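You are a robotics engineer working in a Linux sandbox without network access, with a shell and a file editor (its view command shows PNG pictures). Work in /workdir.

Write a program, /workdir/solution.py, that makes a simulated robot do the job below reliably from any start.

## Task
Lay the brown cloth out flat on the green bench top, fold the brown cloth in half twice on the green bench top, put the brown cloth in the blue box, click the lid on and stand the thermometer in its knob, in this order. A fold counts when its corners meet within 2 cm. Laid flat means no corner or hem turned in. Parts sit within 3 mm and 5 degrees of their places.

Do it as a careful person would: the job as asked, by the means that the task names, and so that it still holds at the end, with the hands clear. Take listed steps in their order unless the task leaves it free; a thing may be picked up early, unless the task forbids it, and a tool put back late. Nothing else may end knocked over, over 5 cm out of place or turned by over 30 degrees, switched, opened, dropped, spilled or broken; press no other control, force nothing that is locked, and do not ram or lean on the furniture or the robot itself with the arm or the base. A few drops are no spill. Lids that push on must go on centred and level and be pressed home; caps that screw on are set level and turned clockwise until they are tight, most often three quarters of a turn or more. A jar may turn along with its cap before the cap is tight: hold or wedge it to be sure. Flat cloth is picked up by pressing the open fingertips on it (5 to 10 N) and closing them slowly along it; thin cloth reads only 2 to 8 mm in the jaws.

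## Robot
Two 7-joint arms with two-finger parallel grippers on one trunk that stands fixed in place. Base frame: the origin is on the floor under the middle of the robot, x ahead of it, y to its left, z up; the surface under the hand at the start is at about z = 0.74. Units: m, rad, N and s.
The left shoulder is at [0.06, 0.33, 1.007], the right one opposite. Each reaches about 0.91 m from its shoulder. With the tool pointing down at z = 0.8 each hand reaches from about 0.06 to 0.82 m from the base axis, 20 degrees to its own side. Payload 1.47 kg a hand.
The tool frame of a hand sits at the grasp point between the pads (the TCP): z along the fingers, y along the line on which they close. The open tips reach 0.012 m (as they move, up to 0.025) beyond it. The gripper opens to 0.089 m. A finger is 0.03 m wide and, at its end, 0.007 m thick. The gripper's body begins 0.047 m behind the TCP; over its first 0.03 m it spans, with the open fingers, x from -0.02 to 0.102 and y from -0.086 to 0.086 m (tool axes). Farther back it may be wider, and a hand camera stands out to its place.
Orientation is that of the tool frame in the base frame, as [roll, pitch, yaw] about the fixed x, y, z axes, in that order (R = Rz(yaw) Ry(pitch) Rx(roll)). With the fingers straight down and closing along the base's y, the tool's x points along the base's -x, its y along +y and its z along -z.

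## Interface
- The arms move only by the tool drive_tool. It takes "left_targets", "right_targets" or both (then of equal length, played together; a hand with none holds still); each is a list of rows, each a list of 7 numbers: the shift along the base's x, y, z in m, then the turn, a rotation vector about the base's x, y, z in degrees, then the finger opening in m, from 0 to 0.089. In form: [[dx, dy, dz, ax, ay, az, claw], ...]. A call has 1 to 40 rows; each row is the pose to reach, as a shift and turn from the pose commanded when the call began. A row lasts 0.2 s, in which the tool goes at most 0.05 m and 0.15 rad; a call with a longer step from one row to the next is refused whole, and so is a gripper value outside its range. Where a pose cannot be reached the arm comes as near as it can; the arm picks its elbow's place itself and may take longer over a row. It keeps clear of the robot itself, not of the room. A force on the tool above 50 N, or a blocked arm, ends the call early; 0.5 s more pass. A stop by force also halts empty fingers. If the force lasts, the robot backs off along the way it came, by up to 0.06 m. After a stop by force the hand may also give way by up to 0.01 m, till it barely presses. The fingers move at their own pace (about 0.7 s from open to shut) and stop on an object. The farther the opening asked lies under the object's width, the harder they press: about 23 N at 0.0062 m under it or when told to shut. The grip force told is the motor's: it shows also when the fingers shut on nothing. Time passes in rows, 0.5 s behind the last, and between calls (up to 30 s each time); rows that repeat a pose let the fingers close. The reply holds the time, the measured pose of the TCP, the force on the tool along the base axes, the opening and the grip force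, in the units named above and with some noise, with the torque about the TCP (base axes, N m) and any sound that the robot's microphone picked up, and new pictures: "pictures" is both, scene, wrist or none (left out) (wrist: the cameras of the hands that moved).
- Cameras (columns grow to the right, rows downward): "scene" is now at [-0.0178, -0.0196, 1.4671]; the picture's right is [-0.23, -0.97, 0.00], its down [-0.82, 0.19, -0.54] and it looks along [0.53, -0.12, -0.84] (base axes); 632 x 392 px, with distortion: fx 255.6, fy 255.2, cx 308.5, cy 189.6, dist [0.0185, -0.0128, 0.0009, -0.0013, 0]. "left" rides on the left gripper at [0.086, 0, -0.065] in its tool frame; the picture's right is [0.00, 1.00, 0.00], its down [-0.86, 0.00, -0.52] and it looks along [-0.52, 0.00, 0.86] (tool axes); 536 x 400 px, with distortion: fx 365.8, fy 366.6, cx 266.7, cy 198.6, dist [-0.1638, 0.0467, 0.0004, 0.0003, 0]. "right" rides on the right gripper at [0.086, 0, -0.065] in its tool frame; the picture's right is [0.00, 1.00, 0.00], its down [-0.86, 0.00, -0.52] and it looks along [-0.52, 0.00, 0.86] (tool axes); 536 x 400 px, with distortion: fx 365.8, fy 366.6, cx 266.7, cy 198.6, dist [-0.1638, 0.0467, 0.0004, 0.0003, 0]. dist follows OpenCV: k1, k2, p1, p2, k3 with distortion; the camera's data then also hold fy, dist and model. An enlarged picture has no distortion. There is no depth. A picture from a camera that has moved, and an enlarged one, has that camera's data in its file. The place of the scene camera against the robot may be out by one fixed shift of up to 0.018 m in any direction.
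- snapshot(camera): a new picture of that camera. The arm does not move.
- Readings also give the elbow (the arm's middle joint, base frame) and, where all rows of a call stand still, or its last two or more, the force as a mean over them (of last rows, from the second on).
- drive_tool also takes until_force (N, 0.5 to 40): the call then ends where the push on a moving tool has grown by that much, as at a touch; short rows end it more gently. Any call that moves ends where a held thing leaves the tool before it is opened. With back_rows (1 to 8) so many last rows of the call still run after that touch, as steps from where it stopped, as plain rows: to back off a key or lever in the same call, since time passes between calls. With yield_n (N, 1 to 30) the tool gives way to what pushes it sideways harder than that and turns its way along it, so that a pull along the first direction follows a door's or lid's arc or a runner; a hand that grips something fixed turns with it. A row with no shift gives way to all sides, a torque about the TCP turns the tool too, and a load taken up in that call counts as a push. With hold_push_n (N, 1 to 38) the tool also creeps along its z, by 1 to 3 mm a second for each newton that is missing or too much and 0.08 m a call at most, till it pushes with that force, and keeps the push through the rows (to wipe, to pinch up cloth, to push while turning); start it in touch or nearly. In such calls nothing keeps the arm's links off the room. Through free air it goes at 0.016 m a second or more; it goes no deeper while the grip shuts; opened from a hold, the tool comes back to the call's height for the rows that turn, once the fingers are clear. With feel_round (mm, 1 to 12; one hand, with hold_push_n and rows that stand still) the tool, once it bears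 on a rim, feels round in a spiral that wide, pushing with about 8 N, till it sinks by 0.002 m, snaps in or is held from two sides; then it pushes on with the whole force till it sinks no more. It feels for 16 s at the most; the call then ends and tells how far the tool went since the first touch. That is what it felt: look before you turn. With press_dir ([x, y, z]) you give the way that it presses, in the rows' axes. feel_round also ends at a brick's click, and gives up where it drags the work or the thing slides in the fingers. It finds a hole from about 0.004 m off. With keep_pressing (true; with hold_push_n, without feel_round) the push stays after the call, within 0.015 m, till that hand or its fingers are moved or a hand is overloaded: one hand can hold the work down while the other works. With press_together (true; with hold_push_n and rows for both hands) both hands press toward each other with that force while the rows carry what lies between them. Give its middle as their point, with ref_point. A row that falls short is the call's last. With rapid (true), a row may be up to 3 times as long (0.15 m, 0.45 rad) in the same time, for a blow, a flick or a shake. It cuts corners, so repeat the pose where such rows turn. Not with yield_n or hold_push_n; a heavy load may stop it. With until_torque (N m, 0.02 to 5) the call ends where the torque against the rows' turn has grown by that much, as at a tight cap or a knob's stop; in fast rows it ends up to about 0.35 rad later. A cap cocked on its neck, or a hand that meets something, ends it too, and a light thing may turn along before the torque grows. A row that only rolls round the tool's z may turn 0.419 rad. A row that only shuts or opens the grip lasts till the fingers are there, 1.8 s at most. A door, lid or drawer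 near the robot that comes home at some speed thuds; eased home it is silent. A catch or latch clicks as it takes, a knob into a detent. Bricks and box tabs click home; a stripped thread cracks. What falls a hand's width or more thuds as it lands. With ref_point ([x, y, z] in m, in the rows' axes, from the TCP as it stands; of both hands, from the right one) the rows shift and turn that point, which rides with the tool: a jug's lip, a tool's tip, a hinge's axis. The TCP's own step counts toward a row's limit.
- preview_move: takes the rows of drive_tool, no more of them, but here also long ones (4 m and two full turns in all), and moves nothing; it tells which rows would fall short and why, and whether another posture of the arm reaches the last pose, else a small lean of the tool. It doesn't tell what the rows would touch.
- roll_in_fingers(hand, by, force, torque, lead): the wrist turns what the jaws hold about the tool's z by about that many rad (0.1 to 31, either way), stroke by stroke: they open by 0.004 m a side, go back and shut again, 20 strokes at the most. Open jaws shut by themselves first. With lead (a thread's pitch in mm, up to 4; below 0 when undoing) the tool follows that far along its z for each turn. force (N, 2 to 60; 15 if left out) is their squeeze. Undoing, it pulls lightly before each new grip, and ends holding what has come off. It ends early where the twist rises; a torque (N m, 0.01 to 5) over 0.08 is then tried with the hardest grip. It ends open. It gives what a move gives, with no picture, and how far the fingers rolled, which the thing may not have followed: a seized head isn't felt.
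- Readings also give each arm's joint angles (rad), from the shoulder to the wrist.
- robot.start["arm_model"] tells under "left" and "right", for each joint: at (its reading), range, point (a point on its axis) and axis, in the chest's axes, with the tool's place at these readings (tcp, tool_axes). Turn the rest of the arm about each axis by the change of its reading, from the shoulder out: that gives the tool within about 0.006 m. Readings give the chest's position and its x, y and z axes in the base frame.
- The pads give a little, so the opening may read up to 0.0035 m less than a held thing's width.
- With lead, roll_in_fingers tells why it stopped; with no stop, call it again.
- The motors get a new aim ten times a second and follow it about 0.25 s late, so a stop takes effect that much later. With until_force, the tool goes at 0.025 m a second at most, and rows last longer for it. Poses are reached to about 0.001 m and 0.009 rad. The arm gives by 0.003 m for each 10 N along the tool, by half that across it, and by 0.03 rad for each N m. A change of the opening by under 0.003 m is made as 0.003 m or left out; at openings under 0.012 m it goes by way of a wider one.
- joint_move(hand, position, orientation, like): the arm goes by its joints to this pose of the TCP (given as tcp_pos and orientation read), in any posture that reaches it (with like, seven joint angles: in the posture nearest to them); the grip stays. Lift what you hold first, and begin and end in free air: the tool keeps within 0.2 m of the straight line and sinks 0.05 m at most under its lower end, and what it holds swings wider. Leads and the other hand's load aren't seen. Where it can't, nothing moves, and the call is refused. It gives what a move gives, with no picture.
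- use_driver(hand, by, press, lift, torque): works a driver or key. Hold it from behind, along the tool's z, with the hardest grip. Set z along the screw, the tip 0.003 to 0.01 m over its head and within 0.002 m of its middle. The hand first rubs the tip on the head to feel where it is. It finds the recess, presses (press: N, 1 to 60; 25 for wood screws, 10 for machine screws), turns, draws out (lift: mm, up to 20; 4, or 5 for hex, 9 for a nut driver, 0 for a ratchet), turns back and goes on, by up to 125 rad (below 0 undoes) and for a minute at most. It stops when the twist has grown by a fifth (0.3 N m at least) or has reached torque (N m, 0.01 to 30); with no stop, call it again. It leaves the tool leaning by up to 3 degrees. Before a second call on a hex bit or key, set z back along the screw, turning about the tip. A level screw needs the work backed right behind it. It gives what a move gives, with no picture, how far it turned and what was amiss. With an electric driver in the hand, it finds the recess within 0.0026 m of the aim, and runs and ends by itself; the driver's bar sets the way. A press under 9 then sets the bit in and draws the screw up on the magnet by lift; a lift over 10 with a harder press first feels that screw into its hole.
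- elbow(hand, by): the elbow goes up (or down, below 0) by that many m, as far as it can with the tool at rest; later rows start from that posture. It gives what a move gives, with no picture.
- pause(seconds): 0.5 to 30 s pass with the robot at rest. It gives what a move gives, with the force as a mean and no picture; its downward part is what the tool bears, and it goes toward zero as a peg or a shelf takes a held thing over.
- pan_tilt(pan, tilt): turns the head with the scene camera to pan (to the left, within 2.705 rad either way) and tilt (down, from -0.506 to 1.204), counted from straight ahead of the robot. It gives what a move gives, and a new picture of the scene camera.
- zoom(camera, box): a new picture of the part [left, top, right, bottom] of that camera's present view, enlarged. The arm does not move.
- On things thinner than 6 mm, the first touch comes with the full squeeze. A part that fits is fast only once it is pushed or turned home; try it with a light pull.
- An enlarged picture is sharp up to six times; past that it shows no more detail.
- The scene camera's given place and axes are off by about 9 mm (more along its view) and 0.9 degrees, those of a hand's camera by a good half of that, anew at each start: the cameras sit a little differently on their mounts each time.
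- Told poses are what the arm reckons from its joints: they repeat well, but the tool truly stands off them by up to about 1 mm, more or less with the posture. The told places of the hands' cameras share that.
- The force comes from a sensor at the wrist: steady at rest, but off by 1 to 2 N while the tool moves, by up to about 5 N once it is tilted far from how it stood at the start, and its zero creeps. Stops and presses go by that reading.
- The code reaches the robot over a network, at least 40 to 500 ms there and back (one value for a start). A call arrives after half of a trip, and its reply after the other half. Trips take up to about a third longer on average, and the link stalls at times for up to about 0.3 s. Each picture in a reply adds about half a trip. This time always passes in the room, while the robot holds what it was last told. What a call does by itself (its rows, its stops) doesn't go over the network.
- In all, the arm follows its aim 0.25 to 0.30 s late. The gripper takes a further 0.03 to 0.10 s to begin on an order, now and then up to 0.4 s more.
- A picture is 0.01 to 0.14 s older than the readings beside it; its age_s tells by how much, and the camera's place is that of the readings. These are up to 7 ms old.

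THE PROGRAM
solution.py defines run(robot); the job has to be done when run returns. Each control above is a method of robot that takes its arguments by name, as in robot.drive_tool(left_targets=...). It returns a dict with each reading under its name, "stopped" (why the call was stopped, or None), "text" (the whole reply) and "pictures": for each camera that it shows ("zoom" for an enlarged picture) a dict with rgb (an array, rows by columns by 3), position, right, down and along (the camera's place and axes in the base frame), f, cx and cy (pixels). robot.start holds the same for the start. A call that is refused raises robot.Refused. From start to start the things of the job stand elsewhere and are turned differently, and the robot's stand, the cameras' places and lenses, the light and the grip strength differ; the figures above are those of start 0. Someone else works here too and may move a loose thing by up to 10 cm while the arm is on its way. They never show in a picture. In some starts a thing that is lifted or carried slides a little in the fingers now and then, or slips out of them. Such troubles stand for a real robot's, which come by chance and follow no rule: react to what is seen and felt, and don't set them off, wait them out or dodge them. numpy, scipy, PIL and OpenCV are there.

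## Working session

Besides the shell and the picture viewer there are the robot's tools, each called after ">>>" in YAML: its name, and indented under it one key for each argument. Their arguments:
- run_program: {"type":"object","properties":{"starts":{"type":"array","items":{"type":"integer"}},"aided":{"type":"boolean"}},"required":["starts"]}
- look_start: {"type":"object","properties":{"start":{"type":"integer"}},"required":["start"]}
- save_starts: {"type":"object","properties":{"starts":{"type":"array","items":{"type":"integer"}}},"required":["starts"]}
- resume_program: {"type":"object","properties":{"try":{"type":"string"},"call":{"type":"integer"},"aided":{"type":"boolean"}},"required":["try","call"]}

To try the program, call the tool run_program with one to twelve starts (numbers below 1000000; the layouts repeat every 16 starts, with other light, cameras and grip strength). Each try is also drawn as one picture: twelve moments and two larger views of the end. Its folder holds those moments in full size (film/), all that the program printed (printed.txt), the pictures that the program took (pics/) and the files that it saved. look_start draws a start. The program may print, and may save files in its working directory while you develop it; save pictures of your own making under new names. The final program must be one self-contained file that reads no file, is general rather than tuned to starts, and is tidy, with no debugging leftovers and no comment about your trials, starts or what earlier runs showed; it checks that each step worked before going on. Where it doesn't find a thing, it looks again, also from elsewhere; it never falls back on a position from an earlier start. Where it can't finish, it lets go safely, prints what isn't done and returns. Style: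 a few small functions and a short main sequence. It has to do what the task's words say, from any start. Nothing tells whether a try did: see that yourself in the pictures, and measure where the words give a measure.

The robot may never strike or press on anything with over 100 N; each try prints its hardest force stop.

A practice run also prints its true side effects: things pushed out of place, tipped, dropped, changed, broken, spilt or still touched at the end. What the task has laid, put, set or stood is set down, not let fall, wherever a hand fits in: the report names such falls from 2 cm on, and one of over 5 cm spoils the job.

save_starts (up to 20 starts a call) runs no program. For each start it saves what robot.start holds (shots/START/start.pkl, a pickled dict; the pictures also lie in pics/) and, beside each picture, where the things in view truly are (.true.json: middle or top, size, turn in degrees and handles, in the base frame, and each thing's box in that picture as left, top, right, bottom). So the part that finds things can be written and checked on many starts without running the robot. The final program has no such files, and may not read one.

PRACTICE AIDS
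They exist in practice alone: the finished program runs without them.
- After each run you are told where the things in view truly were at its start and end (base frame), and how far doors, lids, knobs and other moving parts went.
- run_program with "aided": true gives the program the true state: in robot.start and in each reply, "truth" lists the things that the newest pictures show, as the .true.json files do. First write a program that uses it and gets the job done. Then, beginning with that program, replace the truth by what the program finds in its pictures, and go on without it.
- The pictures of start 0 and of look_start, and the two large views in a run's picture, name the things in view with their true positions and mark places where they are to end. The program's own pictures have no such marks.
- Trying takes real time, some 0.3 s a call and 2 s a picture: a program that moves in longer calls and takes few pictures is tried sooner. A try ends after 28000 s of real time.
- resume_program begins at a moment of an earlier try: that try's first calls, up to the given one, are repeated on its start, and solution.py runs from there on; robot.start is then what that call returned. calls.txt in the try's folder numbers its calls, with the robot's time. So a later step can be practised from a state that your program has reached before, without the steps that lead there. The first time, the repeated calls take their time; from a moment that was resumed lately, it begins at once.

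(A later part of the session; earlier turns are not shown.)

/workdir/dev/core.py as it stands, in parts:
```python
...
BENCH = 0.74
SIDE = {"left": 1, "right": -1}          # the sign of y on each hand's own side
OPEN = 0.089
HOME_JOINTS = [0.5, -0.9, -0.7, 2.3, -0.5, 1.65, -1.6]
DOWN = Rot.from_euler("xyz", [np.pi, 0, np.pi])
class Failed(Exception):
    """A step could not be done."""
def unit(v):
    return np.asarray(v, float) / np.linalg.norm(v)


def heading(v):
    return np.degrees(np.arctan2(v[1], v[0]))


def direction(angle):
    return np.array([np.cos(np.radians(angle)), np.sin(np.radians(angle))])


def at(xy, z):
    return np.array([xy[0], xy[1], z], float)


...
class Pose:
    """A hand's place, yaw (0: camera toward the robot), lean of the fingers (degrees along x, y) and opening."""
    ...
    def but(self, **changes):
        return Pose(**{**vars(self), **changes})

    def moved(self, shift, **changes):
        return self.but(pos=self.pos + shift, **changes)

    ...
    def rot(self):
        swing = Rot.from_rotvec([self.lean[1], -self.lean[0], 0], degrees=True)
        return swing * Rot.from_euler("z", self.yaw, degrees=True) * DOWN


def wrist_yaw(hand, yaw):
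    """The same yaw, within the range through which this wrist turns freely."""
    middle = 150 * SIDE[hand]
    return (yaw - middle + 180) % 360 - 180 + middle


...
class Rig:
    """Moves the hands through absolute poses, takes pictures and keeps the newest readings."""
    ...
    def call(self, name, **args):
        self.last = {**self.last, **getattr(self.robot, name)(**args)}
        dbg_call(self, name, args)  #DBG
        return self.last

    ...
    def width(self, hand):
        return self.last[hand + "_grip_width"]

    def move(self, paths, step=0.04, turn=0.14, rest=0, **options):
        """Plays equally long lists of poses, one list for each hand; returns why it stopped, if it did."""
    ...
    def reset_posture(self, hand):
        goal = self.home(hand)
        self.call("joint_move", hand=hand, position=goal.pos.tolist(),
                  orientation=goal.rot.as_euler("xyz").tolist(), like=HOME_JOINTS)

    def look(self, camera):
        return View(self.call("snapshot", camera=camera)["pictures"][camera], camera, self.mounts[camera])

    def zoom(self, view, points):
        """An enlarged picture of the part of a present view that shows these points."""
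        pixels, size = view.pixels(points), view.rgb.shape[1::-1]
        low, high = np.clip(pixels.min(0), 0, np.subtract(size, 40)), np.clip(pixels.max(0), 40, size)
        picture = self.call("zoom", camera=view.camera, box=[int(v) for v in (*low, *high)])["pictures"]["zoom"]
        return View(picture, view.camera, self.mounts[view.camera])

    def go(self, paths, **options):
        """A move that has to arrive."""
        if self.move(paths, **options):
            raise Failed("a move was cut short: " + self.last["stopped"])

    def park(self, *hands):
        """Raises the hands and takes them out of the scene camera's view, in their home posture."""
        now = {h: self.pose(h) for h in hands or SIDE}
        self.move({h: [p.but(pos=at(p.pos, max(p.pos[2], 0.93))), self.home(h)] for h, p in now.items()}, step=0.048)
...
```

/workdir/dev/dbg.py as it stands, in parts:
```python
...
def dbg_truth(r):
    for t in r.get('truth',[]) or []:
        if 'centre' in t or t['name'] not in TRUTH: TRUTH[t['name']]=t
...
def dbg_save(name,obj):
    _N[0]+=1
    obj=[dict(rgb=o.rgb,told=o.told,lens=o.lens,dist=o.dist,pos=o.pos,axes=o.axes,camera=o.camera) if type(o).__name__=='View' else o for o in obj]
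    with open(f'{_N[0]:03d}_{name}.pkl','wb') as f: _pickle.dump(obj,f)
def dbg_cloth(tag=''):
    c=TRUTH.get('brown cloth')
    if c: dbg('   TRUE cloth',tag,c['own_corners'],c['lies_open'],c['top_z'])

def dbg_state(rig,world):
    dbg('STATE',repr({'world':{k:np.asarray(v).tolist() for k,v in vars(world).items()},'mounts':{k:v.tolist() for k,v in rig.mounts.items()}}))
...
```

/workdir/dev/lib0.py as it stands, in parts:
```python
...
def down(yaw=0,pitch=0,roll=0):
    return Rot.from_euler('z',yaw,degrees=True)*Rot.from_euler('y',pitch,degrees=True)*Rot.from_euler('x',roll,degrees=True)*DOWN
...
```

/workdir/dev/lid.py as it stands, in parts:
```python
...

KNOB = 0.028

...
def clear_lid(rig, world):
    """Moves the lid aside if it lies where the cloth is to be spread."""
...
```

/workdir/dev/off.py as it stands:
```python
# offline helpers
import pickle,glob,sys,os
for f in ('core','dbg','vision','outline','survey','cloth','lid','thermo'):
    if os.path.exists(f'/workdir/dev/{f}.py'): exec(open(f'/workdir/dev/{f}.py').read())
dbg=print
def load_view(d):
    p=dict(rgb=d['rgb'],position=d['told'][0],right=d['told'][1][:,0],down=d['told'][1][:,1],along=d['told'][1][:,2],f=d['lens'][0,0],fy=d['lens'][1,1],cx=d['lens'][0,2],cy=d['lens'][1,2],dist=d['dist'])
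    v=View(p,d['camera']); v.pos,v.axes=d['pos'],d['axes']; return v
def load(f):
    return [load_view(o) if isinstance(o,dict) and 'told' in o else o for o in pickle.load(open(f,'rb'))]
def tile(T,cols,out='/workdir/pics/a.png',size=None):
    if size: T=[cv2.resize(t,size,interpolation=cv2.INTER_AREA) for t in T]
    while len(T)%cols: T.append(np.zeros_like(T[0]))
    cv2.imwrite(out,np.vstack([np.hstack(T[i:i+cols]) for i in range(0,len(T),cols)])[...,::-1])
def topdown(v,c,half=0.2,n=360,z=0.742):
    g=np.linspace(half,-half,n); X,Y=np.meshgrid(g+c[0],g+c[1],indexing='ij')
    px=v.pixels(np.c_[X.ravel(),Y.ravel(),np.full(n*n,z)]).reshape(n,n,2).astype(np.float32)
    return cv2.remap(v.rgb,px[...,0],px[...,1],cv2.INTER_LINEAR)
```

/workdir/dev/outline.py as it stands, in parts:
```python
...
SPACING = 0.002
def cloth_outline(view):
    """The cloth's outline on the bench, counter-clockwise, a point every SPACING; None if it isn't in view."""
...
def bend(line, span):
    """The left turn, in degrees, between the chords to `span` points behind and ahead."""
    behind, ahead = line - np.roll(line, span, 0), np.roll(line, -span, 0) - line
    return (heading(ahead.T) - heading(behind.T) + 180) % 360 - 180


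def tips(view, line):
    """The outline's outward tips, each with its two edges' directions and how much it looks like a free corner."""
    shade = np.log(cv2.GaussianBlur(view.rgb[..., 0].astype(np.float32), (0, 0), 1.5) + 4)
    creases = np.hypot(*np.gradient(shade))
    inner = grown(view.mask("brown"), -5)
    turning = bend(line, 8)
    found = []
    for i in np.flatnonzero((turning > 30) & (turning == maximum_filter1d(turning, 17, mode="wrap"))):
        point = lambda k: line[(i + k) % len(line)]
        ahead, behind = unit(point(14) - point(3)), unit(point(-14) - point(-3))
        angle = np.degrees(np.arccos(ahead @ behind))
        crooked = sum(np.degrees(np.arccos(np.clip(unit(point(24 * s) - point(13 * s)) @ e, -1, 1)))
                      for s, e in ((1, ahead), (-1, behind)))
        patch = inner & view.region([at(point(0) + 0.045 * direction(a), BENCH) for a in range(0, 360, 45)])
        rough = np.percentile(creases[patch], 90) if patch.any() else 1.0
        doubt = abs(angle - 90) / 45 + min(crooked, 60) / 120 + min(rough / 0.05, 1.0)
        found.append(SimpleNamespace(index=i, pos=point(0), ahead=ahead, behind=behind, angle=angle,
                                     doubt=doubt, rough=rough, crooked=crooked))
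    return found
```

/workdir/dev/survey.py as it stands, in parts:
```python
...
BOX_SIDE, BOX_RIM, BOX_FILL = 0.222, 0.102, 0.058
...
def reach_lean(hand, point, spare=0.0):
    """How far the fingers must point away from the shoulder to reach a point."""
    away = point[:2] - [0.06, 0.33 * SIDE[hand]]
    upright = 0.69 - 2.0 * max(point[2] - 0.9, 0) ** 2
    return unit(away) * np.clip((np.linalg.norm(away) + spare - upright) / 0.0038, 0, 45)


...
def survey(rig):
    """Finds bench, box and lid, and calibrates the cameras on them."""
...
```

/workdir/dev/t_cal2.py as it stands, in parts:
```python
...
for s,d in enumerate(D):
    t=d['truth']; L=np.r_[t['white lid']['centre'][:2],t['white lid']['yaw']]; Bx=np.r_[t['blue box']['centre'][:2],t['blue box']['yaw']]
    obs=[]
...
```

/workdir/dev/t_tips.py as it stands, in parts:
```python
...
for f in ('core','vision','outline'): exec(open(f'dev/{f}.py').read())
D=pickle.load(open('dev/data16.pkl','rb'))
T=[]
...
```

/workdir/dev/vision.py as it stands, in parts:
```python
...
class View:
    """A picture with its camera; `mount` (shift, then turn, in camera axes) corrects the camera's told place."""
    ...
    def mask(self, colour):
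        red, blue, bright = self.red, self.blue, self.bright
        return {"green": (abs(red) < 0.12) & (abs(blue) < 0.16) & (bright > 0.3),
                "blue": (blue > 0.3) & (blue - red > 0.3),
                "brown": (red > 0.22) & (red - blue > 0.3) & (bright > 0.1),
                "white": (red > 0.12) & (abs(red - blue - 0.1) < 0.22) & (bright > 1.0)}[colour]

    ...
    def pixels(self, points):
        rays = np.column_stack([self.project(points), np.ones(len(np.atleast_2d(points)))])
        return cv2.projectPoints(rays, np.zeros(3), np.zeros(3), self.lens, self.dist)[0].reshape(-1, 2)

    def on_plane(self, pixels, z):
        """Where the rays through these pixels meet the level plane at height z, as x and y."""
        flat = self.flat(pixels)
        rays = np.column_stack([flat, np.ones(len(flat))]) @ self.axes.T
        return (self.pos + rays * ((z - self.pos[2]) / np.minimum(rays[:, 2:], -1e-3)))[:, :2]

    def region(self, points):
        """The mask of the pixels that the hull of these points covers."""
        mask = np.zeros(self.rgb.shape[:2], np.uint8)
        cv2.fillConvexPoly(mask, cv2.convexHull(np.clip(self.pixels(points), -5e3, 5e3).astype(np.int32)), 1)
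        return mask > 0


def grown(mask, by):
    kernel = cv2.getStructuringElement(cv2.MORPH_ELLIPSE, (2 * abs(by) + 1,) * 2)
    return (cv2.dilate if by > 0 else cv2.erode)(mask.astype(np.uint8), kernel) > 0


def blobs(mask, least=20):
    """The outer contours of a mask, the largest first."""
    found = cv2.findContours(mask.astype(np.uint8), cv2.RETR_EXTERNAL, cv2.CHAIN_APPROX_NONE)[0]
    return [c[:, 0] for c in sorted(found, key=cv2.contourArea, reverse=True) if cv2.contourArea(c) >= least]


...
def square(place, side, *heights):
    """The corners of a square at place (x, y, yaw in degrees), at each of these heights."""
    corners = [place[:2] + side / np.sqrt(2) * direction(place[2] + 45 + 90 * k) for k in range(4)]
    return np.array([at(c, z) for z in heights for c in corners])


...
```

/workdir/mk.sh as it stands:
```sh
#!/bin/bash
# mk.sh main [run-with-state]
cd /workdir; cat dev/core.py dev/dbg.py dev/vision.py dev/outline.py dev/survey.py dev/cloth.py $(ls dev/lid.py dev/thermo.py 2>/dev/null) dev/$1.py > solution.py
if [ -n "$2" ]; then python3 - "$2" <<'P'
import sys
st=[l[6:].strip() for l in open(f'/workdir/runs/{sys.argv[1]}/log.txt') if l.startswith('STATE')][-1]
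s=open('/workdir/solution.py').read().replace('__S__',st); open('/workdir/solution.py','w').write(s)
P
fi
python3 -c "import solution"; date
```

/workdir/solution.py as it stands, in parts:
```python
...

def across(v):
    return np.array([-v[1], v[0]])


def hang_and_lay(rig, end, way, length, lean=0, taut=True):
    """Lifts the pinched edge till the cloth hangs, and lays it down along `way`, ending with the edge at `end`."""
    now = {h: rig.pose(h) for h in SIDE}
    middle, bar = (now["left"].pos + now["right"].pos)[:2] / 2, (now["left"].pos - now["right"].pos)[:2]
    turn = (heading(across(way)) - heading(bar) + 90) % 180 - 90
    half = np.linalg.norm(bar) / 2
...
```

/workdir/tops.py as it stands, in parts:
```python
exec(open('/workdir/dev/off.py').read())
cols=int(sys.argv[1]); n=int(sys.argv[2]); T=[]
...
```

View /workdir/pics/a.png

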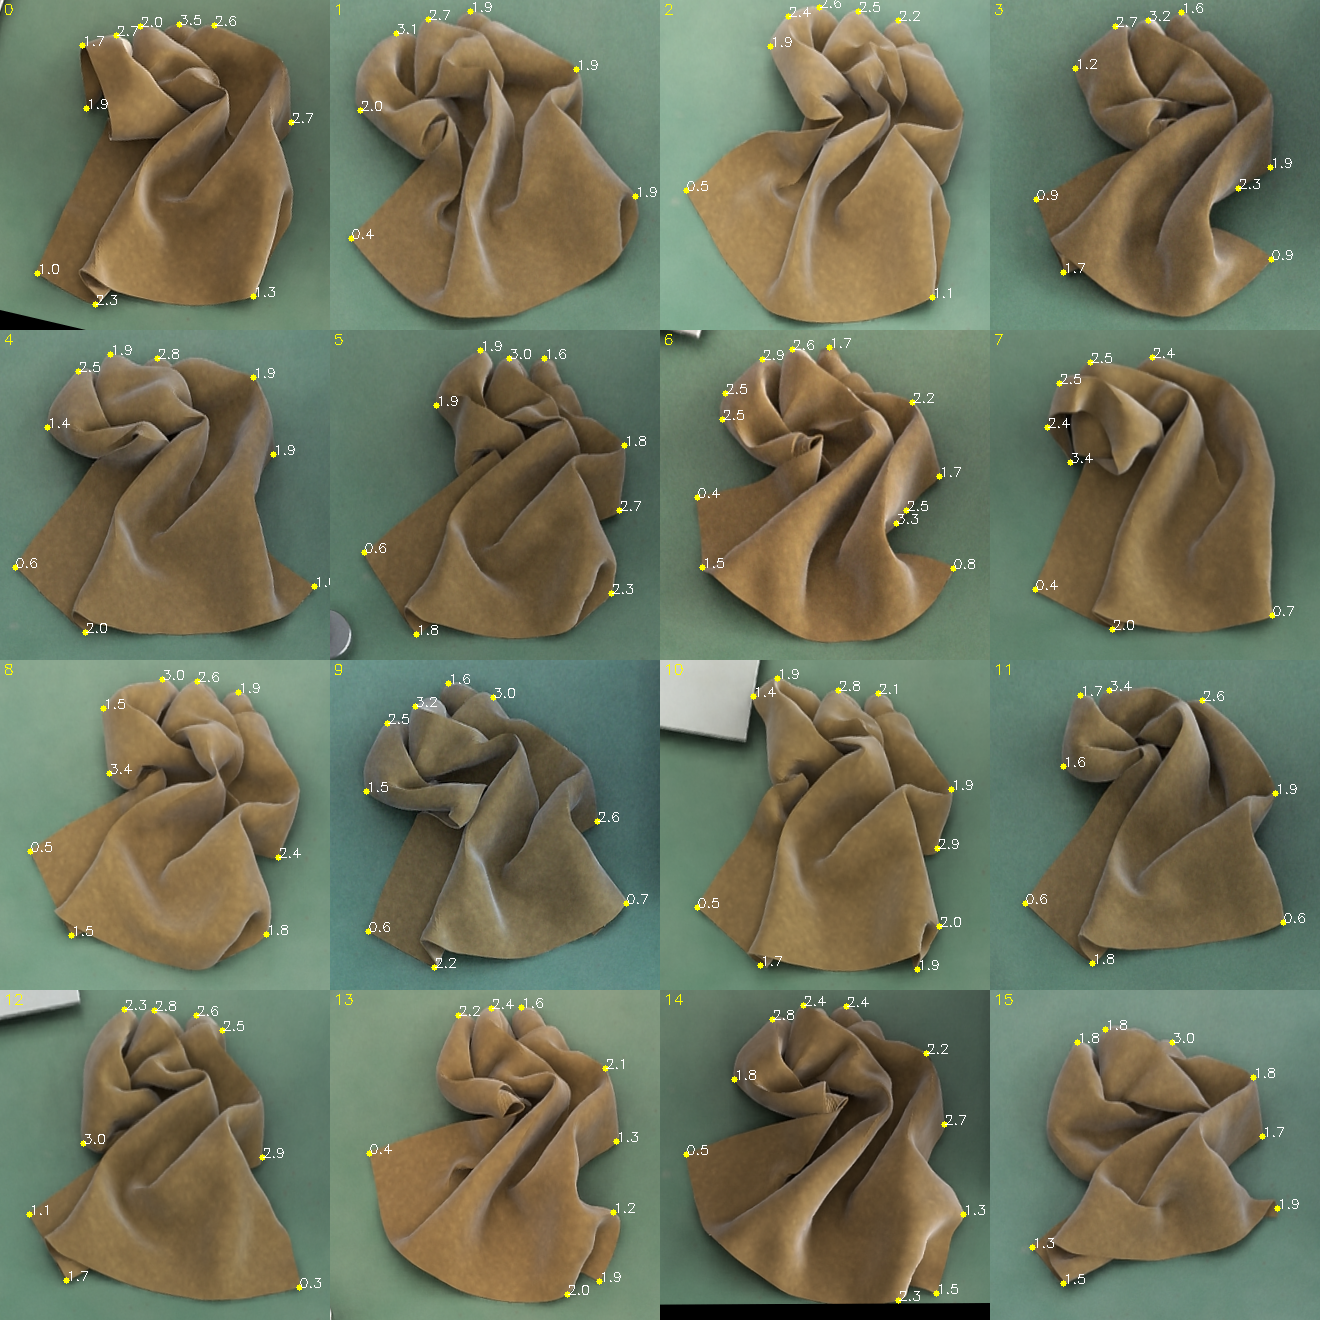

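```bash
cd /workdir && python3 - <<'E'
s=open('dev/core.py').read()
s=s.replace("HOME_JOINTS = [0.5, -0.9, -0.7, 2.3, -0.5, 1.65, -1.6]","HOME_JOINTS = [0.6, -0.75, -0.6, 2.15, -0.4, 1.6, -1.5]")
s=s.replace('''        if self.move(paths, **options):
            raise Failed("a move was cut short: " + self.last["stopped"])
''','''        if self.move(paths, **options):
            raise Failed("a move was cut short: " + self.last["stopped"])
        for hand, path in paths.items():
            if np.linalg.norm(self.pose(hand).pos - (path[-1] if isinstance(path, list) else path).pos) > 0.018:
                raise Failed("the %s hand fell short of its aim" % hand)
''')
s=s.replace('''def at(xy, z):''','''def across(v):
    return np.array([-v[1], v[0]])


def wrapped(angle, period=360):
    return (angle + period / 2) % period - period / 2


def at(xy, z):''')
s=s.replace("return (yaw - middle + 180) % 360 - 180 + middle","return wrapped(yaw - middle) + middle")
open('dev/core.py','w').write(s)
s=open('dev/outline.py').read()
s=s.replace("return (heading(ahead.T) - heading(behind.T) + 180) % 360 - 180","return wrapped(heading(ahead.T) - heading(behind.T))")
s+='''

def quadrangle(line):
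    """The four-sided figure that the outline's straight stretches make, counter-clockwise."""
    rough = cv2.boxPoints(cv2.minAreaRect(np.float32(line))).astype(float)
    rough = rough[np.argsort(heading((rough - rough.mean(0)).T))]
    sides = []
    for a, b in zip(rough, np.roll(rough, -1, 0)):
        along, inward = (line - a) @ (b - a) / np.sum((b - a) ** 2), (line - a) @ across(unit(b - a))
        near = line[(abs(along - 0.5) < 0.42) & (inward < 0.04)]
        if len(near) < 10:
            return rough
        fit = cv2.fitLine(np.float32(near * 1000), cv2.DIST_HUBER, 1.5, 0.01, 0.01)[:, 0]
        sides.append(np.r_[across(fit[:2]), across(fit[:2]) @ fit[2:] / 1000])
    pairs = np.stack([np.roll(sides, 1, 0), sides], 1)
    return np.linalg.solve(pairs[..., :2], pairs[..., 2:])[..., 0]


def shape_of(view, line):
    """The cloth as it lies: its outline, the fitted corners, and how well it fills that figure."""
    corners = quadrangle(line)
    sides = np.linalg.norm(np.roll(corners, -1, 0) - corners, axis=1)
    off = np.array([cv2.pointPolygonTest(np.float32(corners), (float(x), float(y)), True) for x, y in line])
    blunt = np.array([np.linalg.norm(line - c, axis=1).min() for c in corners])
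    return SimpleNamespace(view=view, line=line, corners=corners, sides=sides, middle=corners.mean(0), blunt=blunt,
                           ragged=np.abs(off).max(), area=cv2.contourArea(np.float32(line)))
'''
open('dev/outline.py','w').write(s)
E
cat > dev/cloth.py <<'E'

# ------------------------------------------------------------------ handling the cloth

CLOTH = 0.32
TIP = 0.025            # how far nearly shut fingertips reach beyond the TCP
FINGER = 0.03          # a finger's width


def see_cloth(rig, world):
    """The cloth's shape in an enlarged scene picture."""
    scene = rig.look("scene")
    found = blobs(scene.mask("brown") & grown(scene.region([at(p, BENCH) for p in world.bench]), 8), 100)
    if not found:
        raise Failed("the cloth is not in view")
    points = scene.on_plane(found[0], BENCH)
    view = rig.zoom(scene, [at(p, BENCH) for d in range(0, 360, 90) for p in points + 0.025 * direction(d)])
    cloth = shape_of(view, cloth_outline(view))
    dbg_cloth(); dbg_save("cloth", (view, cloth.line, TRUTH.get("brown cloth")))  #DBG
    dbg("   SEEN sides", cloth.sides, "blunt", cloth.blunt, "ragged %.4f area %.3f" % (cloth.ragged, cloth.area / CLOTH ** 2))  #DBG
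    return cloth


def footprint(pose):
    """The hand and its camera, seen from above, as points round their outline."""
    half = 0.048 + pose.grip / 2
    shape = [(-0.04, -0.03), (-0.02, -half), (0.02, -half), (0.112, -0.025), (0.112, 0.025), (0.02, half),
             (-0.02, half), (-0.04, 0.03)]
    return pose.rot.apply([(x, y, -0.07) for x, y in shape])[:, :2] + pose.pos[:2]


def gap(a, b):
    """The distance between two convex outlines; below zero where they overlap."""
    ways = np.array([direction(d) for d in range(0, 360, 5)]).T
    return ((a @ ways).min(0) - (b @ ways).max(0)).max()


def stretch_of(hand, point):
    return np.linalg.norm(point[:2] - [0.06, 0.33 * SIDE[hand]])


def nip(point, closing, jaw=0.036, turn=0.0, slide=(0, 0)):
    """A pinch: where, along which line, how wide, how the hand is to turn later, and how it slides as it shuts."""
    return SimpleNamespace(point=point, closing=closing, jaw=jaw, turn=turn, slide=np.array(slide, float), pose=None)


def scoop(edge, inward, bite, turn=0.0):
    """A pinch that takes all layers: one finger holds them down, the other pushes their edge toward it."""
    jaw = bite + 0.012
    return nip(edge + (bite - jaw / 2) * inward, inward, jaw, turn, jaw / 2 * inward)


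def aim(world, nips):
    """Gives each pinch its pose, turned off its line no more than clearance needs; returns a cost."""
    box = square(world.box, BOX_SIDE, 0)[:, :2]
    options = []
    for hand, n in nips.items():
        options.append([])
        for off, flip in itertools.product((0, 15, -15, 30, -30, 45, -45, 90), (90, -90)):
            pose = Pose(at(n.point, BENCH + TIP), wrist_yaw(hand, heading(n.closing) + flip + off), grip=n.jaw)
            twist = max(abs(yaw - 150 * SIDE[hand]) for yaw in (pose.yaw, pose.yaw + n.turn))
            cost = abs(off) / 20 + abs(pose.yaw + n.turn - 90 * SIDE[hand]) / 400 + max(0, twist - 160) / 5
            options[-1].append((cost + 200 * max(0, 0.012 - gap(footprint(pose), box)), pose))

    def total(choice):
        near = gap(footprint(choice[0][1]), footprint(choice[1][1])) if len(choice) > 1 else 1
        return sum(cost for cost, _ in choice) + 200 * max(0, 0.012 - near)

    best = min(itertools.product(*options), key=total)
    for n, (_, pose) in zip(nips.values(), best):
        n.pose = pose
    return total(best)


def press(rig, strokes, force):
    """Keeps the fingertips pressed down while each hand goes through its (x shift, y shift, opening) rows."""
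    rig.call("drive_tool", hold_push_n=force,
             pictures="wrist" if P.get("pics") else "none",  #DBG
             **{h + "_targets": [[float(x), float(y), 0, 0, 0, 0, float(g)] for x, y, g in rows]
                for h, rows in strokes.items()})
    rig.grip.update({h: rows[-1][2] for h, rows in strokes.items()})


def holds_cloth(rig, hand):
    return rig.width(hand) > 0.001


def pinch(rig, nips):
    """Presses the open fingertips on the cloth and closes them along it; tries again where nothing is caught."""
    rig.go({h: [n.pose.but(pos=at(n.point, 0.93)), n.pose.moved([0, 0, 0.04])] for h, n in nips.items()})
    for force, wider in ((8, 0), (10, 0.006), (10, 0.012)):
        rig.go({h: [n.pose.moved([0, 0, dz], grip=n.jaw + wider) for dz in (0.02, 0.005)] for h, n in nips.items()},
               step=0.012)
        press(rig, {h: [(0, 0, n.jaw + wider)] * 7 for h, n in nips.items()}, force)
        press(rig, {h: [(*(k * n.slide), (1 - k) * (n.jaw + wider)) for k in np.r_[1:9, 8] / 8]
                    for h, n in nips.items()}, force)
        nips = {h: n for h, n in nips.items() if not holds_cloth(rig, h)}
        if not nips:
            return
        rig.go({h: [rig.pose(h).moved([0, 0, dz], grip=0.016) for dz in (0.005, 0.02)] for h in nips}, step=0.01)
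    raise Failed("the fingers do not catch the cloth")


def hang_and_lay(rig, nips, turn, end, way, length, lean={}, floor=BENCH, clear=0.02, widest=0.01):
    """Lifts the pinched cloth till it hangs, turns it, and lays it along `way` with the held edge ending at `end`."""
    now = {h: rig.pose(h) for h in nips}
    middle = np.mean([p.pos[:2] for p in now.values()], axis=0)
    half = np.linalg.norm(next(iter(now.values())).pos[:2] - middle)

    def held(xy, height, part=1.0, tilt=0):
        poses = {}
        for h, p in now.items():
            pos = at(xy + half * direction(heading(p.pos[:2] - middle) + part * turn), floor + TIP + height)
            slant = reach_lean(h, pos)
            slant = slant - way * max(0, tilt * lean.get(h, 0) + slant @ way) * (tilt * lean.get(h, 0) > 0)
            poses[h] = Pose(pos, p.yaw + part * nips[h].turn, slant, 0.0)
        return poses

    def through(*steps):
        return {h: [s[h] for s in steps] for h in now}

    start, top, low = end - way * (length + 0.04), length + clear, BENCH - floor
    rig.go(through(held(middle, low + 0.03, 0), held(middle, top - 0.04, 0),
                   *[held(middle + k * (start - middle), top, k) for k in (0.25, 0.5, 0.75, 1)]), step=0.025, rest=2)
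    if not all(holds_cloth(rig, h) for h in now):
        dbg("LOST")  #DBG
    elif len(now) > 1:
        half += widest
        rig.move(held(start, top), step=0.005, until_force=2.5)
        half = np.linalg.norm(rig.pose("left").pos - rig.pose("right").pos) / 2 - 0.002
        dbg("half", half)  #DBG
    if P.get("pics"): rig.look("scene")  #DBG
    rig.go(through(held(start + way * 0.02, length - 0.02), held(end - way * 0.04, 0.02, tilt=1),
                   held(end, 0.006, tilt=1)), step=0.02,
           pictures="wrist" if P.get("pics") else "none",  #DBG
           )


def smooth_out(rig, strokes):
    """Opens the fingers while they press lightly and draw along {hand: (shift, opening)}, then lifts them."""
    press(rig, {h: [(0, 0, 0)] * 3 + [(*(k * shift), min(1, 0.3 + k) * jaw) for k in np.arange(1, 9) / 8]
                for h, (shift, jaw) in strokes.items()}, 3)
    rig.go({h: rig.pose(h).moved([0, 0, 0.06]) for h in strokes}, step=0.02)


def slip_off(rig, shifts):
    """Opens the fingers a little and draws them off the standing crease, so that it falls their way."""
    poses = {h: rig.pose(h).but(grip=0.018) for h in shifts}
    rig.go(poses, rest=2, pictures="wrist" if P.get("pics") else "none")
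    rig.go({h: [p.moved(at(shifts[h], 0.004)), p.moved(at(shifts[h], 0.06))] for h, p in poses.items()}, step=0.012)


# ------------------------------------------------------------------ spreading and folding

def end_nip(cloth, tip, sense):
    """The pinch for one end of a hem that leaves the tip in this sense, and the hem's direction there."""
    if tip.doubt < 1.0:
        inward = unit(tip.ahead + tip.behind)
        return nip(tip.pos + 0.036 * inward, across(inward), 0.04), tip.ahead if sense > 0 else tip.behind
    point = lambda k: cloth.line[(tip.index + sense * k) % len(cloth.line)]
    hem = unit(point(32) - point(12))
    return nip(point(22) + 0.014 * sense * across(hem), hem), hem


def hem_plans(world, cloth, avoid):
    """Ways to take the cloth by both ends of one hem, as (cost, pinches, turn, way), the likeliest first."""
    line, plans = cloth.line, []
    wiggle = np.abs(bend(line, 4)) / 4
    for a, b in itertools.permutations(tips(cloth.view, line), 2):
        between = np.arange(a.index, a.index + (b.index - a.index) % len(line)) % len(line)
        length = len(between) * SPACING
        cost = a.doubt + b.doubt + abs(length - 0.29) * 8 + wiggle[between[8:-8]].sum() / 400
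        cost += sum(0.6 for t in (a, b) for p in avoid if np.linalg.norm(t.pos - p) < 0.06)
        ends = end_nip(cloth, a, 1), end_nip(cloth, b, -1)
        if length > 0.45 or np.linalg.norm(ends[0][0].point - ends[1][0].point) < 0.115:
            continue
        for hands, way in ((("left", "right"), -1), (("right", "left"), 1)):
            nips = {h: nip(n.point, n.closing, n.jaw) for h, (n, _) in zip(hands, ends)}
            turn = wrapped(90 - heading(nips["left"].point - nips["right"].point))
            for h, (_, hem) in zip(hands, ends):
                nips[h].turn = turn + wrapped(-90 * SIDE[h] - heading(hem) - turn)
            reach = max(stretch_of(h, n.point) for h, n in nips.items())
            if abs(turn) < 115 and reach < 0.73:
                plans.append((cost + reach + abs(turn) / 300, nips, turn, np.array([way, 0.0])))
    plans = [(cost + aim(world, nips), nips, *rest) for cost, nips, *rest in sorted(plans, key=lambda p: p[0])[:6]]
    return sorted(plans, key=lambda p: p[0])


def lies_flat(cloth):
    return (cloth.sides.min() > CLOTH - 0.012 and np.ptp(cloth.sides) < 0.012 and cloth.blunt.max() < 0.007
            and cloth.ragged < 0.007)


def spread_once(rig, world, cloth, avoid):
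    """Hangs the cloth from a hem and lays it out; gives the places where the hands let go."""
    plans = hem_plans(world, cloth, avoid)
    dbg("plans", [(round(c, 2), n["left"].point, n["right"].point, int(t), w[0]) for c, n, t, w in plans[:3]])  #DBG
    if not plans:
        raise Failed("no hem of the cloth can be reached")
    _, nips, turn, way = plans[0]
    pinch(rig, nips)
    half = np.linalg.norm(nips["left"].point - nips["right"].point) / 2
    hang_and_lay(rig, nips, turn, world.cloth_place + way * 0.115, way, 0.29, widest=max(0.148 - half, 0.003))
    smooth_out(rig, {h: (0.022 * way + [0, 0.008 * SIDE[h]], n.jaw) for h, n in nips.items()})
    return [rig.pose(h).pos[:2] for h in SIDE]


def side_middles(cloth, toward):
    """The middles of the cloth's side that faces this way, and of the opposite one."""
    middles = (cloth.corners + np.roll(cloth.corners, -1, 0)) / 2
    first = np.argmax((middles - cloth.middle) @ toward / np.linalg.norm(middles - cloth.middle, axis=1))
    return middles[first], middles[first - 2]


def first_fold(rig, world, cloth):
    """Lifts the cloth by its middle line, so that the halves hang together, and lays them down."""
    left, right = side_middles(cloth, [0, 1])
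    bar, way = unit(left - right), direction(120)
    turn = wrapped(30 - heading(bar))
    nips = {"left": nip(left - 0.016 * bar, across(bar), 0.03, turn), "right": nip(right + 0.016 * bar, across(bar), 0.03, turn)}
    aim(world, nips)
    pinch(rig, nips)
    hang_and_lay(rig, nips, turn, world.cloth_place + way * 0.065, way, 0.15, lean={"left": 25, "right": 25})
    slip_off(rig, {h: 0.035 * way for h in SIDE})


def second_fold(rig, world, cloth):
    """The same across the first fold: the left hand pinches the crease, the right one scoops both hems."""
    crease, hems = side_middles(cloth, direction(120))
    bar, way = unit(crease - hems), np.array([-1.0, 0])
    turn = wrapped(90 - heading(bar))
    nips = {"left": nip(crease - 0.011 * bar, across(bar), 0.036, turn),
            "right": scoop(hems - P["shift"] * across(bar), bar, P["bite"], turn)}
    aim(world, nips)
    pinch(rig, nips)
    hang_and_lay(rig, nips, turn, world.cloth_place + way * 0.06, way, 0.15, lean={"left": 25}, widest=0.004)
    slip_off(rig, {"left": 0.035 * way, "right": np.array([0, -0.02])})


def box_cloth(rig, world, cloth):
    """Takes the folded cloth by its second crease and lays it in the box."""
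    crease, hems = side_middles(cloth, [-1, 0])
    inward, way = unit(hems - crease), direction(wrapped(world.box[2], 90) - 90)
    nips = {"right": scoop(crease, inward, P["bite4"], wrapped(heading(-way) - heading(inward)))}
    aim(world, nips)
    pinch(rig, nips)
    hang_and_lay(rig, nips, 0, world.box[:2] + way * 0.058, way, 0.13, floor=BENCH + BOX_FILL, clear=0.09)
    slip_off(rig, {"right": 0.008 * way})
E
cat > dev/e8.py <<'E'

P=dict(shift=0.012,bite=0.026,bite4=0.026,pics=False)
def run(robot):
    rig=Rig(robot); dbg_truth(robot.start)
    for h in SIDE: rig.reset_posture(h)
    world=survey(rig)
    world.cloth_place=np.array([max(0.38,world.bench[:,0].min()+0.05)+0.16, world.box[1]+0.111+0.09+0.16])
    rig.park()
    clear_lid(rig,world)
    dbg_state(rig,world)
    avoid=[]
    for k in range(4):
        cloth=see_cloth(rig,world)
        if lies_flat(cloth) or k==3: break
        try:
            avoid=spread_once(rig,world,cloth,avoid)
        except Failed as e:
            dbg('FAILED',e); rig.move({h:rig.pose(h).but(grip=0.03) for h in SIDE},rest=2)
        rig.park()
    print('real',_time.time()-_T0)
E
sed -i 's/^KNOB = 0.028/KNOB = 0.031/' dev/lid.py
cat > /tmp/v.py <<'E'
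exec(open('/workdir/dev/off.py').read())
D=pickle.load(open('dev/data16.pkl','rb'))
T=[]
for s in range(16):
    d=D[s]; p=d['zcloth']; v=View(p,'scene') if 'position' in p else load_view(p)
    line=cloth_outline(v); c=(line.min(0)+line.max(0))/2; half=0.135; n=300
    im=topdown(v,c,half,n); px=lambda P:(int((c[1]+half-P[1])/(2*half)*n),int((c[0]+half-P[0])/(2*half)*n))
    tr=d['truth']; tr=tr if isinstance(tr,dict) else {t['name']:t for t in tr}
    b=tr['blue box']; world=SimpleNamespace(box=np.r_[b.get('centre',b.get('top'))[:2],0])
    pl=hem_plans(world,shape_of(v,line),[])
    cost,nips,turn,way=pl[0]
    for h,k in nips.items():
        y=k.pose.rot.apply([0,1,0])[:2]; x=k.pose.rot.apply([1,0,0])[:2]
        for sg in (1,-1): cv2.line(im,px(k.point+sg*y*(k.jaw/2+.003)-x*.015),px(k.point+sg*y*(k.jaw/2+.003)+x*.015),(255,0,0) if h=='left' else (0,0,255),5)
        cv2.line(im,px(k.point),px(k.point+x*0.05),(255,255,0),1)
    cv2.putText(im,'%d c%.1f t%d %d %d'%(s,cost,turn,nips['left'].turn,nips['right'].turn),(3,14),0,0.5,(255,255,0),1); T.append(im)
tile(T,4)
E
rm pics/a.png; python3 /tmp/v.py; ./mk.sh e8
```

```text
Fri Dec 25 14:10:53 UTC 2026
```

View /workdir/pics/a.png

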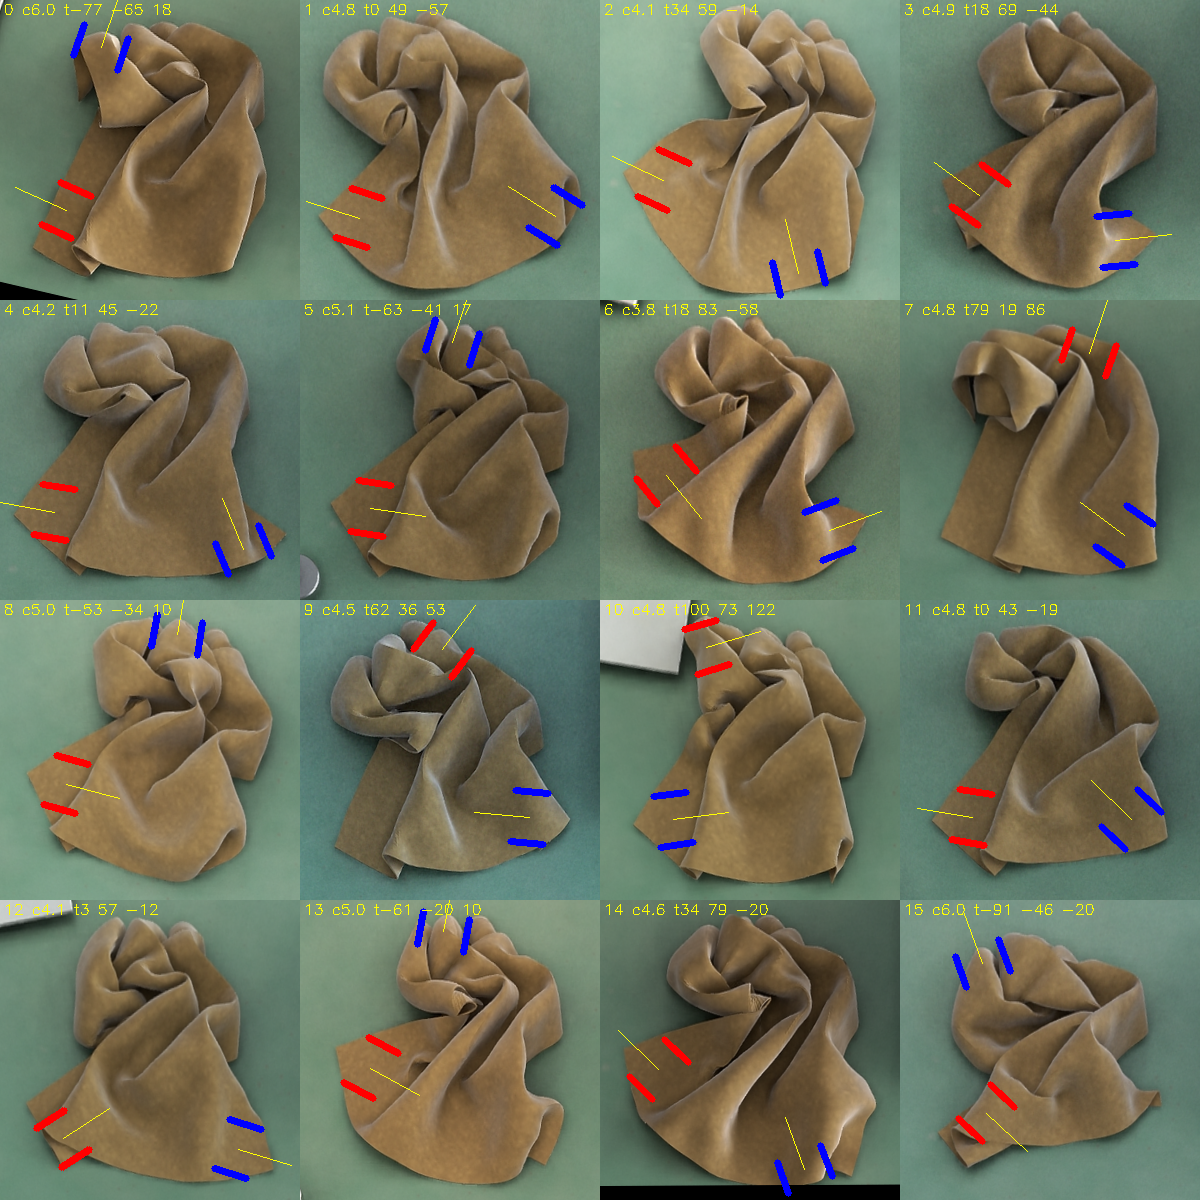

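```bash
cd /workdir && cat > /tmp/w.py <<'E'
exec(open('/workdir/dev/off.py').read())
D=pickle.load(open('dev/data16.pkl','rb'))
for s in (7,9):
    d=D[s]; p=d['zcloth']; v=View(p,'scene') if 'position' in p else load_view(p)
    line=cloth_outline(v)
    tr=d['truth']; tr=tr if isinstance(tr,dict) else {t['name']:t for t in tr}
    b=tr['blue box']; world=SimpleNamespace(box=np.r_[b.get('centre',b.get('top'))[:2],0])
    for cost,nips,turn,way in hem_plans(world,shape_of(v,line),[]):
        print(s,round(cost,2),round(aim(world,nips),2),[(n.point,int(n.pose.yaw),int(n.turn)) for n in nips.values()],way)
E
python3 /tmp/w.py
```

```text
7 4.75 0.35 [(array([0.3463, 0.0138]), -126, 86), (array([0.5106, 0.0456]), 160, 19)] [1. 0.]
7 5.12 0.35 [(array([0.3463, 0.0138]), -126, 86), (array([0.5176, 0.0895]), 189, -9)] [1. 0.]
7 5.14 2.57 [(array([0.3579, 0.1448]), 274, 27), (array([0.3463, 0.0138]), -291, -12)] [-1.  0.]
7 6.97 2.44 [(array([0.3463, 0.0138]), 83, -93), (array([0.5106, 0.0456]), -19, -160)] [-1.  0.]
7 7.13 2.09 [(array([0.3463, 0.0138]), 83, -93), (array([0.5176, 0.0895]), 9, -189)] [-1.  0.]
7 8.6 3.49 [(array([0.5178, 0.1215]), 45, 179), (array([0.3579, 0.1448]), -265, 113)] [-1.  0.]
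9 4.48 0.35 [(array([ 0.3738, -0.0916]), -94, 53), (array([ 0.5248, -0.0132]), 143, 36)] [1. 0.]
9 4.95 0.35 [(array([0.5196, 0.0375]), -146, -33), (array([0.3603, 0.0498]), 110, -71)] [1. 0.]
9 6.09 3.32 [(array([0.3603, 0.0498]), 275, 29), (array([ 0.3738, -0.0916]), -124, -43)] [-1.  0.]
9 6.51 1.93 [(array([0.5196, 0.0375]), 48, 146), (array([0.3603, 0.0498]), -264, 108)] [-1.  0.]
9 7.38 2.51 [(array([0.4543, 0.0332]), 122, 57), (array([ 0.3738, -0.0916]), -64, -43)] [-1.  0.]
9 8.64 3.65 [(array([0.3603, 0.0498]), 275, 29), (array([ 0.3954, -0.0934]), -41, -123)] [-1.  0.]
```

```bash
cd /workdir && python3 - <<'E'
s=open('dev/outline.py').read()
a=s.index('def tips('); b=s.index('def quadrangle')
s=s[:a]+'''def roughness(view, line):
    """For each outline point, how strongly the shading changes just inside it: about 0 on flat cloth, 1 on folds."""
    shade = np.log(cv2.GaussianBlur(view.rgb[..., 0].astype(np.float32), (0, 0), 1.5) + 4)
    scale = view.lens[0, 0] / np.linalg.norm(view.pos - at(line.mean(0), BENCH)) / 1000
    creases = np.hypot(*np.gradient(shade)) * scale * grown(view.mask("brown"), -4)
    chord = np.roll(line, -5, 0) - np.roll(line, 5, 0)
    inward = across(chord.T).T / np.maximum(np.linalg.norm(chord, axis=1, keepdims=True), 1e-6)
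    samples = []
    for depth in np.arange(0.004, 0.026, 0.002):
        where = view.pixels(np.column_stack([line + depth * inward, np.full(len(line), BENCH)])).astype(np.float32)
        samples.append(cv2.remap(creases.astype(np.float32), where[None, :, 0], where[None, :, 1], cv2.INTER_LINEAR)[0])
    return np.minimum(gaussian_filter1d(np.max(samples, axis=0), 3, mode="wrap") / 0.08, 1)


def tips(line, rough):
    """The outline's outward tips, each with its two edges' directions and how unlike a free corner it looks."""
    turning = bend(line, 8)
    found = []
    for i in np.flatnonzero((turning > 30) & (turning == maximum_filter1d(turning, 17, mode="wrap"))):
        point = lambda k: line[(i + k) % len(line)]
        ahead, behind = unit(point(14) - point(3)), unit(point(-14) - point(-3))
        angle = np.degrees(np.arccos(ahead @ behind))
        crooked = sum(np.degrees(np.arccos(np.clip(unit(point(24 * s) - point(13 * s)) @ e, -1, 1)))
                      for s, e in ((1, ahead), (-1, behind)))
        doubt = abs(angle - 90) / 45 + min(crooked, 60) / 120 + 1.5 * rough[np.arange(i - 15, i + 16) % len(line)].mean()
        found.append(SimpleNamespace(index=i, pos=point(0), ahead=ahead, behind=behind, doubt=doubt))
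    return found


'''+s[b:]
s=s.replace("view=view, line=line, corners","rough=roughness(view, line), line=line, corners")
open('dev/outline.py','w').write(s)
s=open('dev/cloth.py').read()
s=s.replace("tips(cloth.view, line)","tips(line, cloth.rough)").replace("wiggle[between[8:-8]].sum() / 400","wiggle[between[8:-8]].sum() / 600 + 6 * cloth.rough[between].mean()")
s=s.replace("cost = abs(off) / 20 +","cost = abs(off) / 45 +")
open('dev/cloth.py','w').write(s)
s=open('/tmp/v.py').read()
s=s.replace("    cost,nips,turn,way=pl[0]\n","""    cost,nips,turn,way=pl[0]
    r=roughness(v,line)
    for q,k in zip(line[::2],r[::2]): cv2.circle(im,px(q),1,(int(255*k),int(255*(1-k)),0),-1)
    for t in tips(line,r): cv2.putText(im,'%.1f'%t.doubt,px(t.pos),0,0.4,(255,255,255),1)
""")
open('/tmp/v.py','w').write(s)
E
rm pics/a.png; python3 /tmp/v.py
```

```text
(no output)
```

View /workdir/pics/a.png

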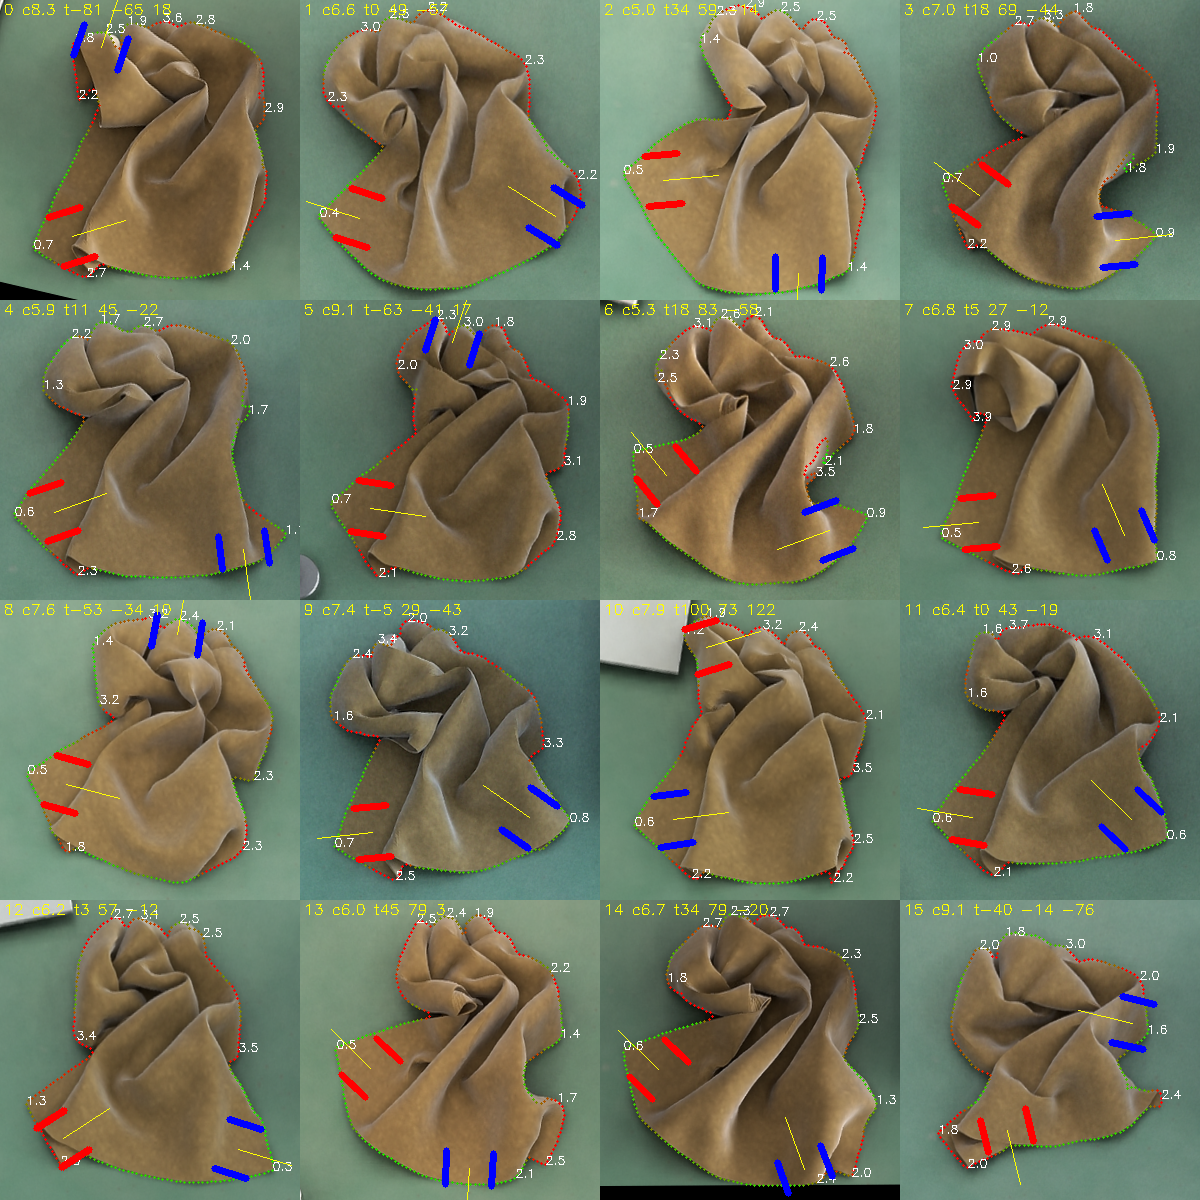

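```bash
cd /workdir && python3 - <<'E'
s=open('dev/cloth.py').read()
s=s.replace('''slide=np.array(slide, float), pose=None)''','''slide=np.array(slide, float),
                           aside=np.zeros(3), pose=None)''')
s=s.replace('''            options[-1].append((cost + 200 * max(0, 0.012 - gap(footprint(pose), box)), pose))
''','''            room = min(gap(footprint(p), box) for p in (pose, pose.moved(n.aside)))
            options[-1].append((cost + 200 * max(0, 0.012 - room), pose, footprint(pose.moved(n.aside))))
''')
s=s.replace('''        near = gap(footprint(choice[0][1]), footprint(choice[1][1])) if len(choice) > 1 else 1
        return sum(cost for cost, _ in choice) + 200''','''        near = gap(choice[0][2], choice[1][2]) if len(choice) > 1 else 1
        return sum(c[0] for c in choice) + 200''')
s=s.replace("for n, (_, pose) in zip(nips.values(), best):","for n, (_, pose, _) in zip(nips.values(), best):")
s=s.replace('''        if length > 0.45 or np.linalg.norm(ends[0][0].point - ends[1][0].point) < 0.115:
            continue
''','''        span = ends[0][0].point - ends[1][0].point
        if length > 0.45 or np.linalg.norm(span) < 0.08:
            continue
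''')
s=s.replace('''            reach = max(stretch_of(h, n.point)''','''            if np.linalg.norm(span) < 0.175:
                first = int(b.doubt < a.doubt)
                nips[hands[first]].aside = at((0.18 * unit(span) - span) * (1 - 2 * first), 0.04)
            reach = max(stretch_of(h, n.point)''')
s=s.replace('''    pinch(rig, nips)
    half = np.linalg.norm(nips["left"].point - nips["right"].point) / 2
''','''    for hand, n in nips.items():
        if n.aside.any():
            pinch(rig, {hand: n})
            rig.go({hand: [n.pose.moved(n.aside * k, grip=0.0) for k in ([0, 0, 0.5], 1)]}, step=0.02)
    pinch(rig, {h: n for h, n in nips.items() if not n.aside.any()})
    half = np.linalg.norm((rig.pose("left").pos - rig.pose("right").pos)[:2]) / 2
''')
s=s.replace("rig.go(through(held(middle, low + 0.03, 0)","rig.go(through(held(middle, low + 0.04, 0)")
open('dev/cloth.py','w').write(s)
E
rm pics/a.png; python3 /tmp/v.py; ./mk.sh e8
```

```text
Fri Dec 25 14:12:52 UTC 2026
```

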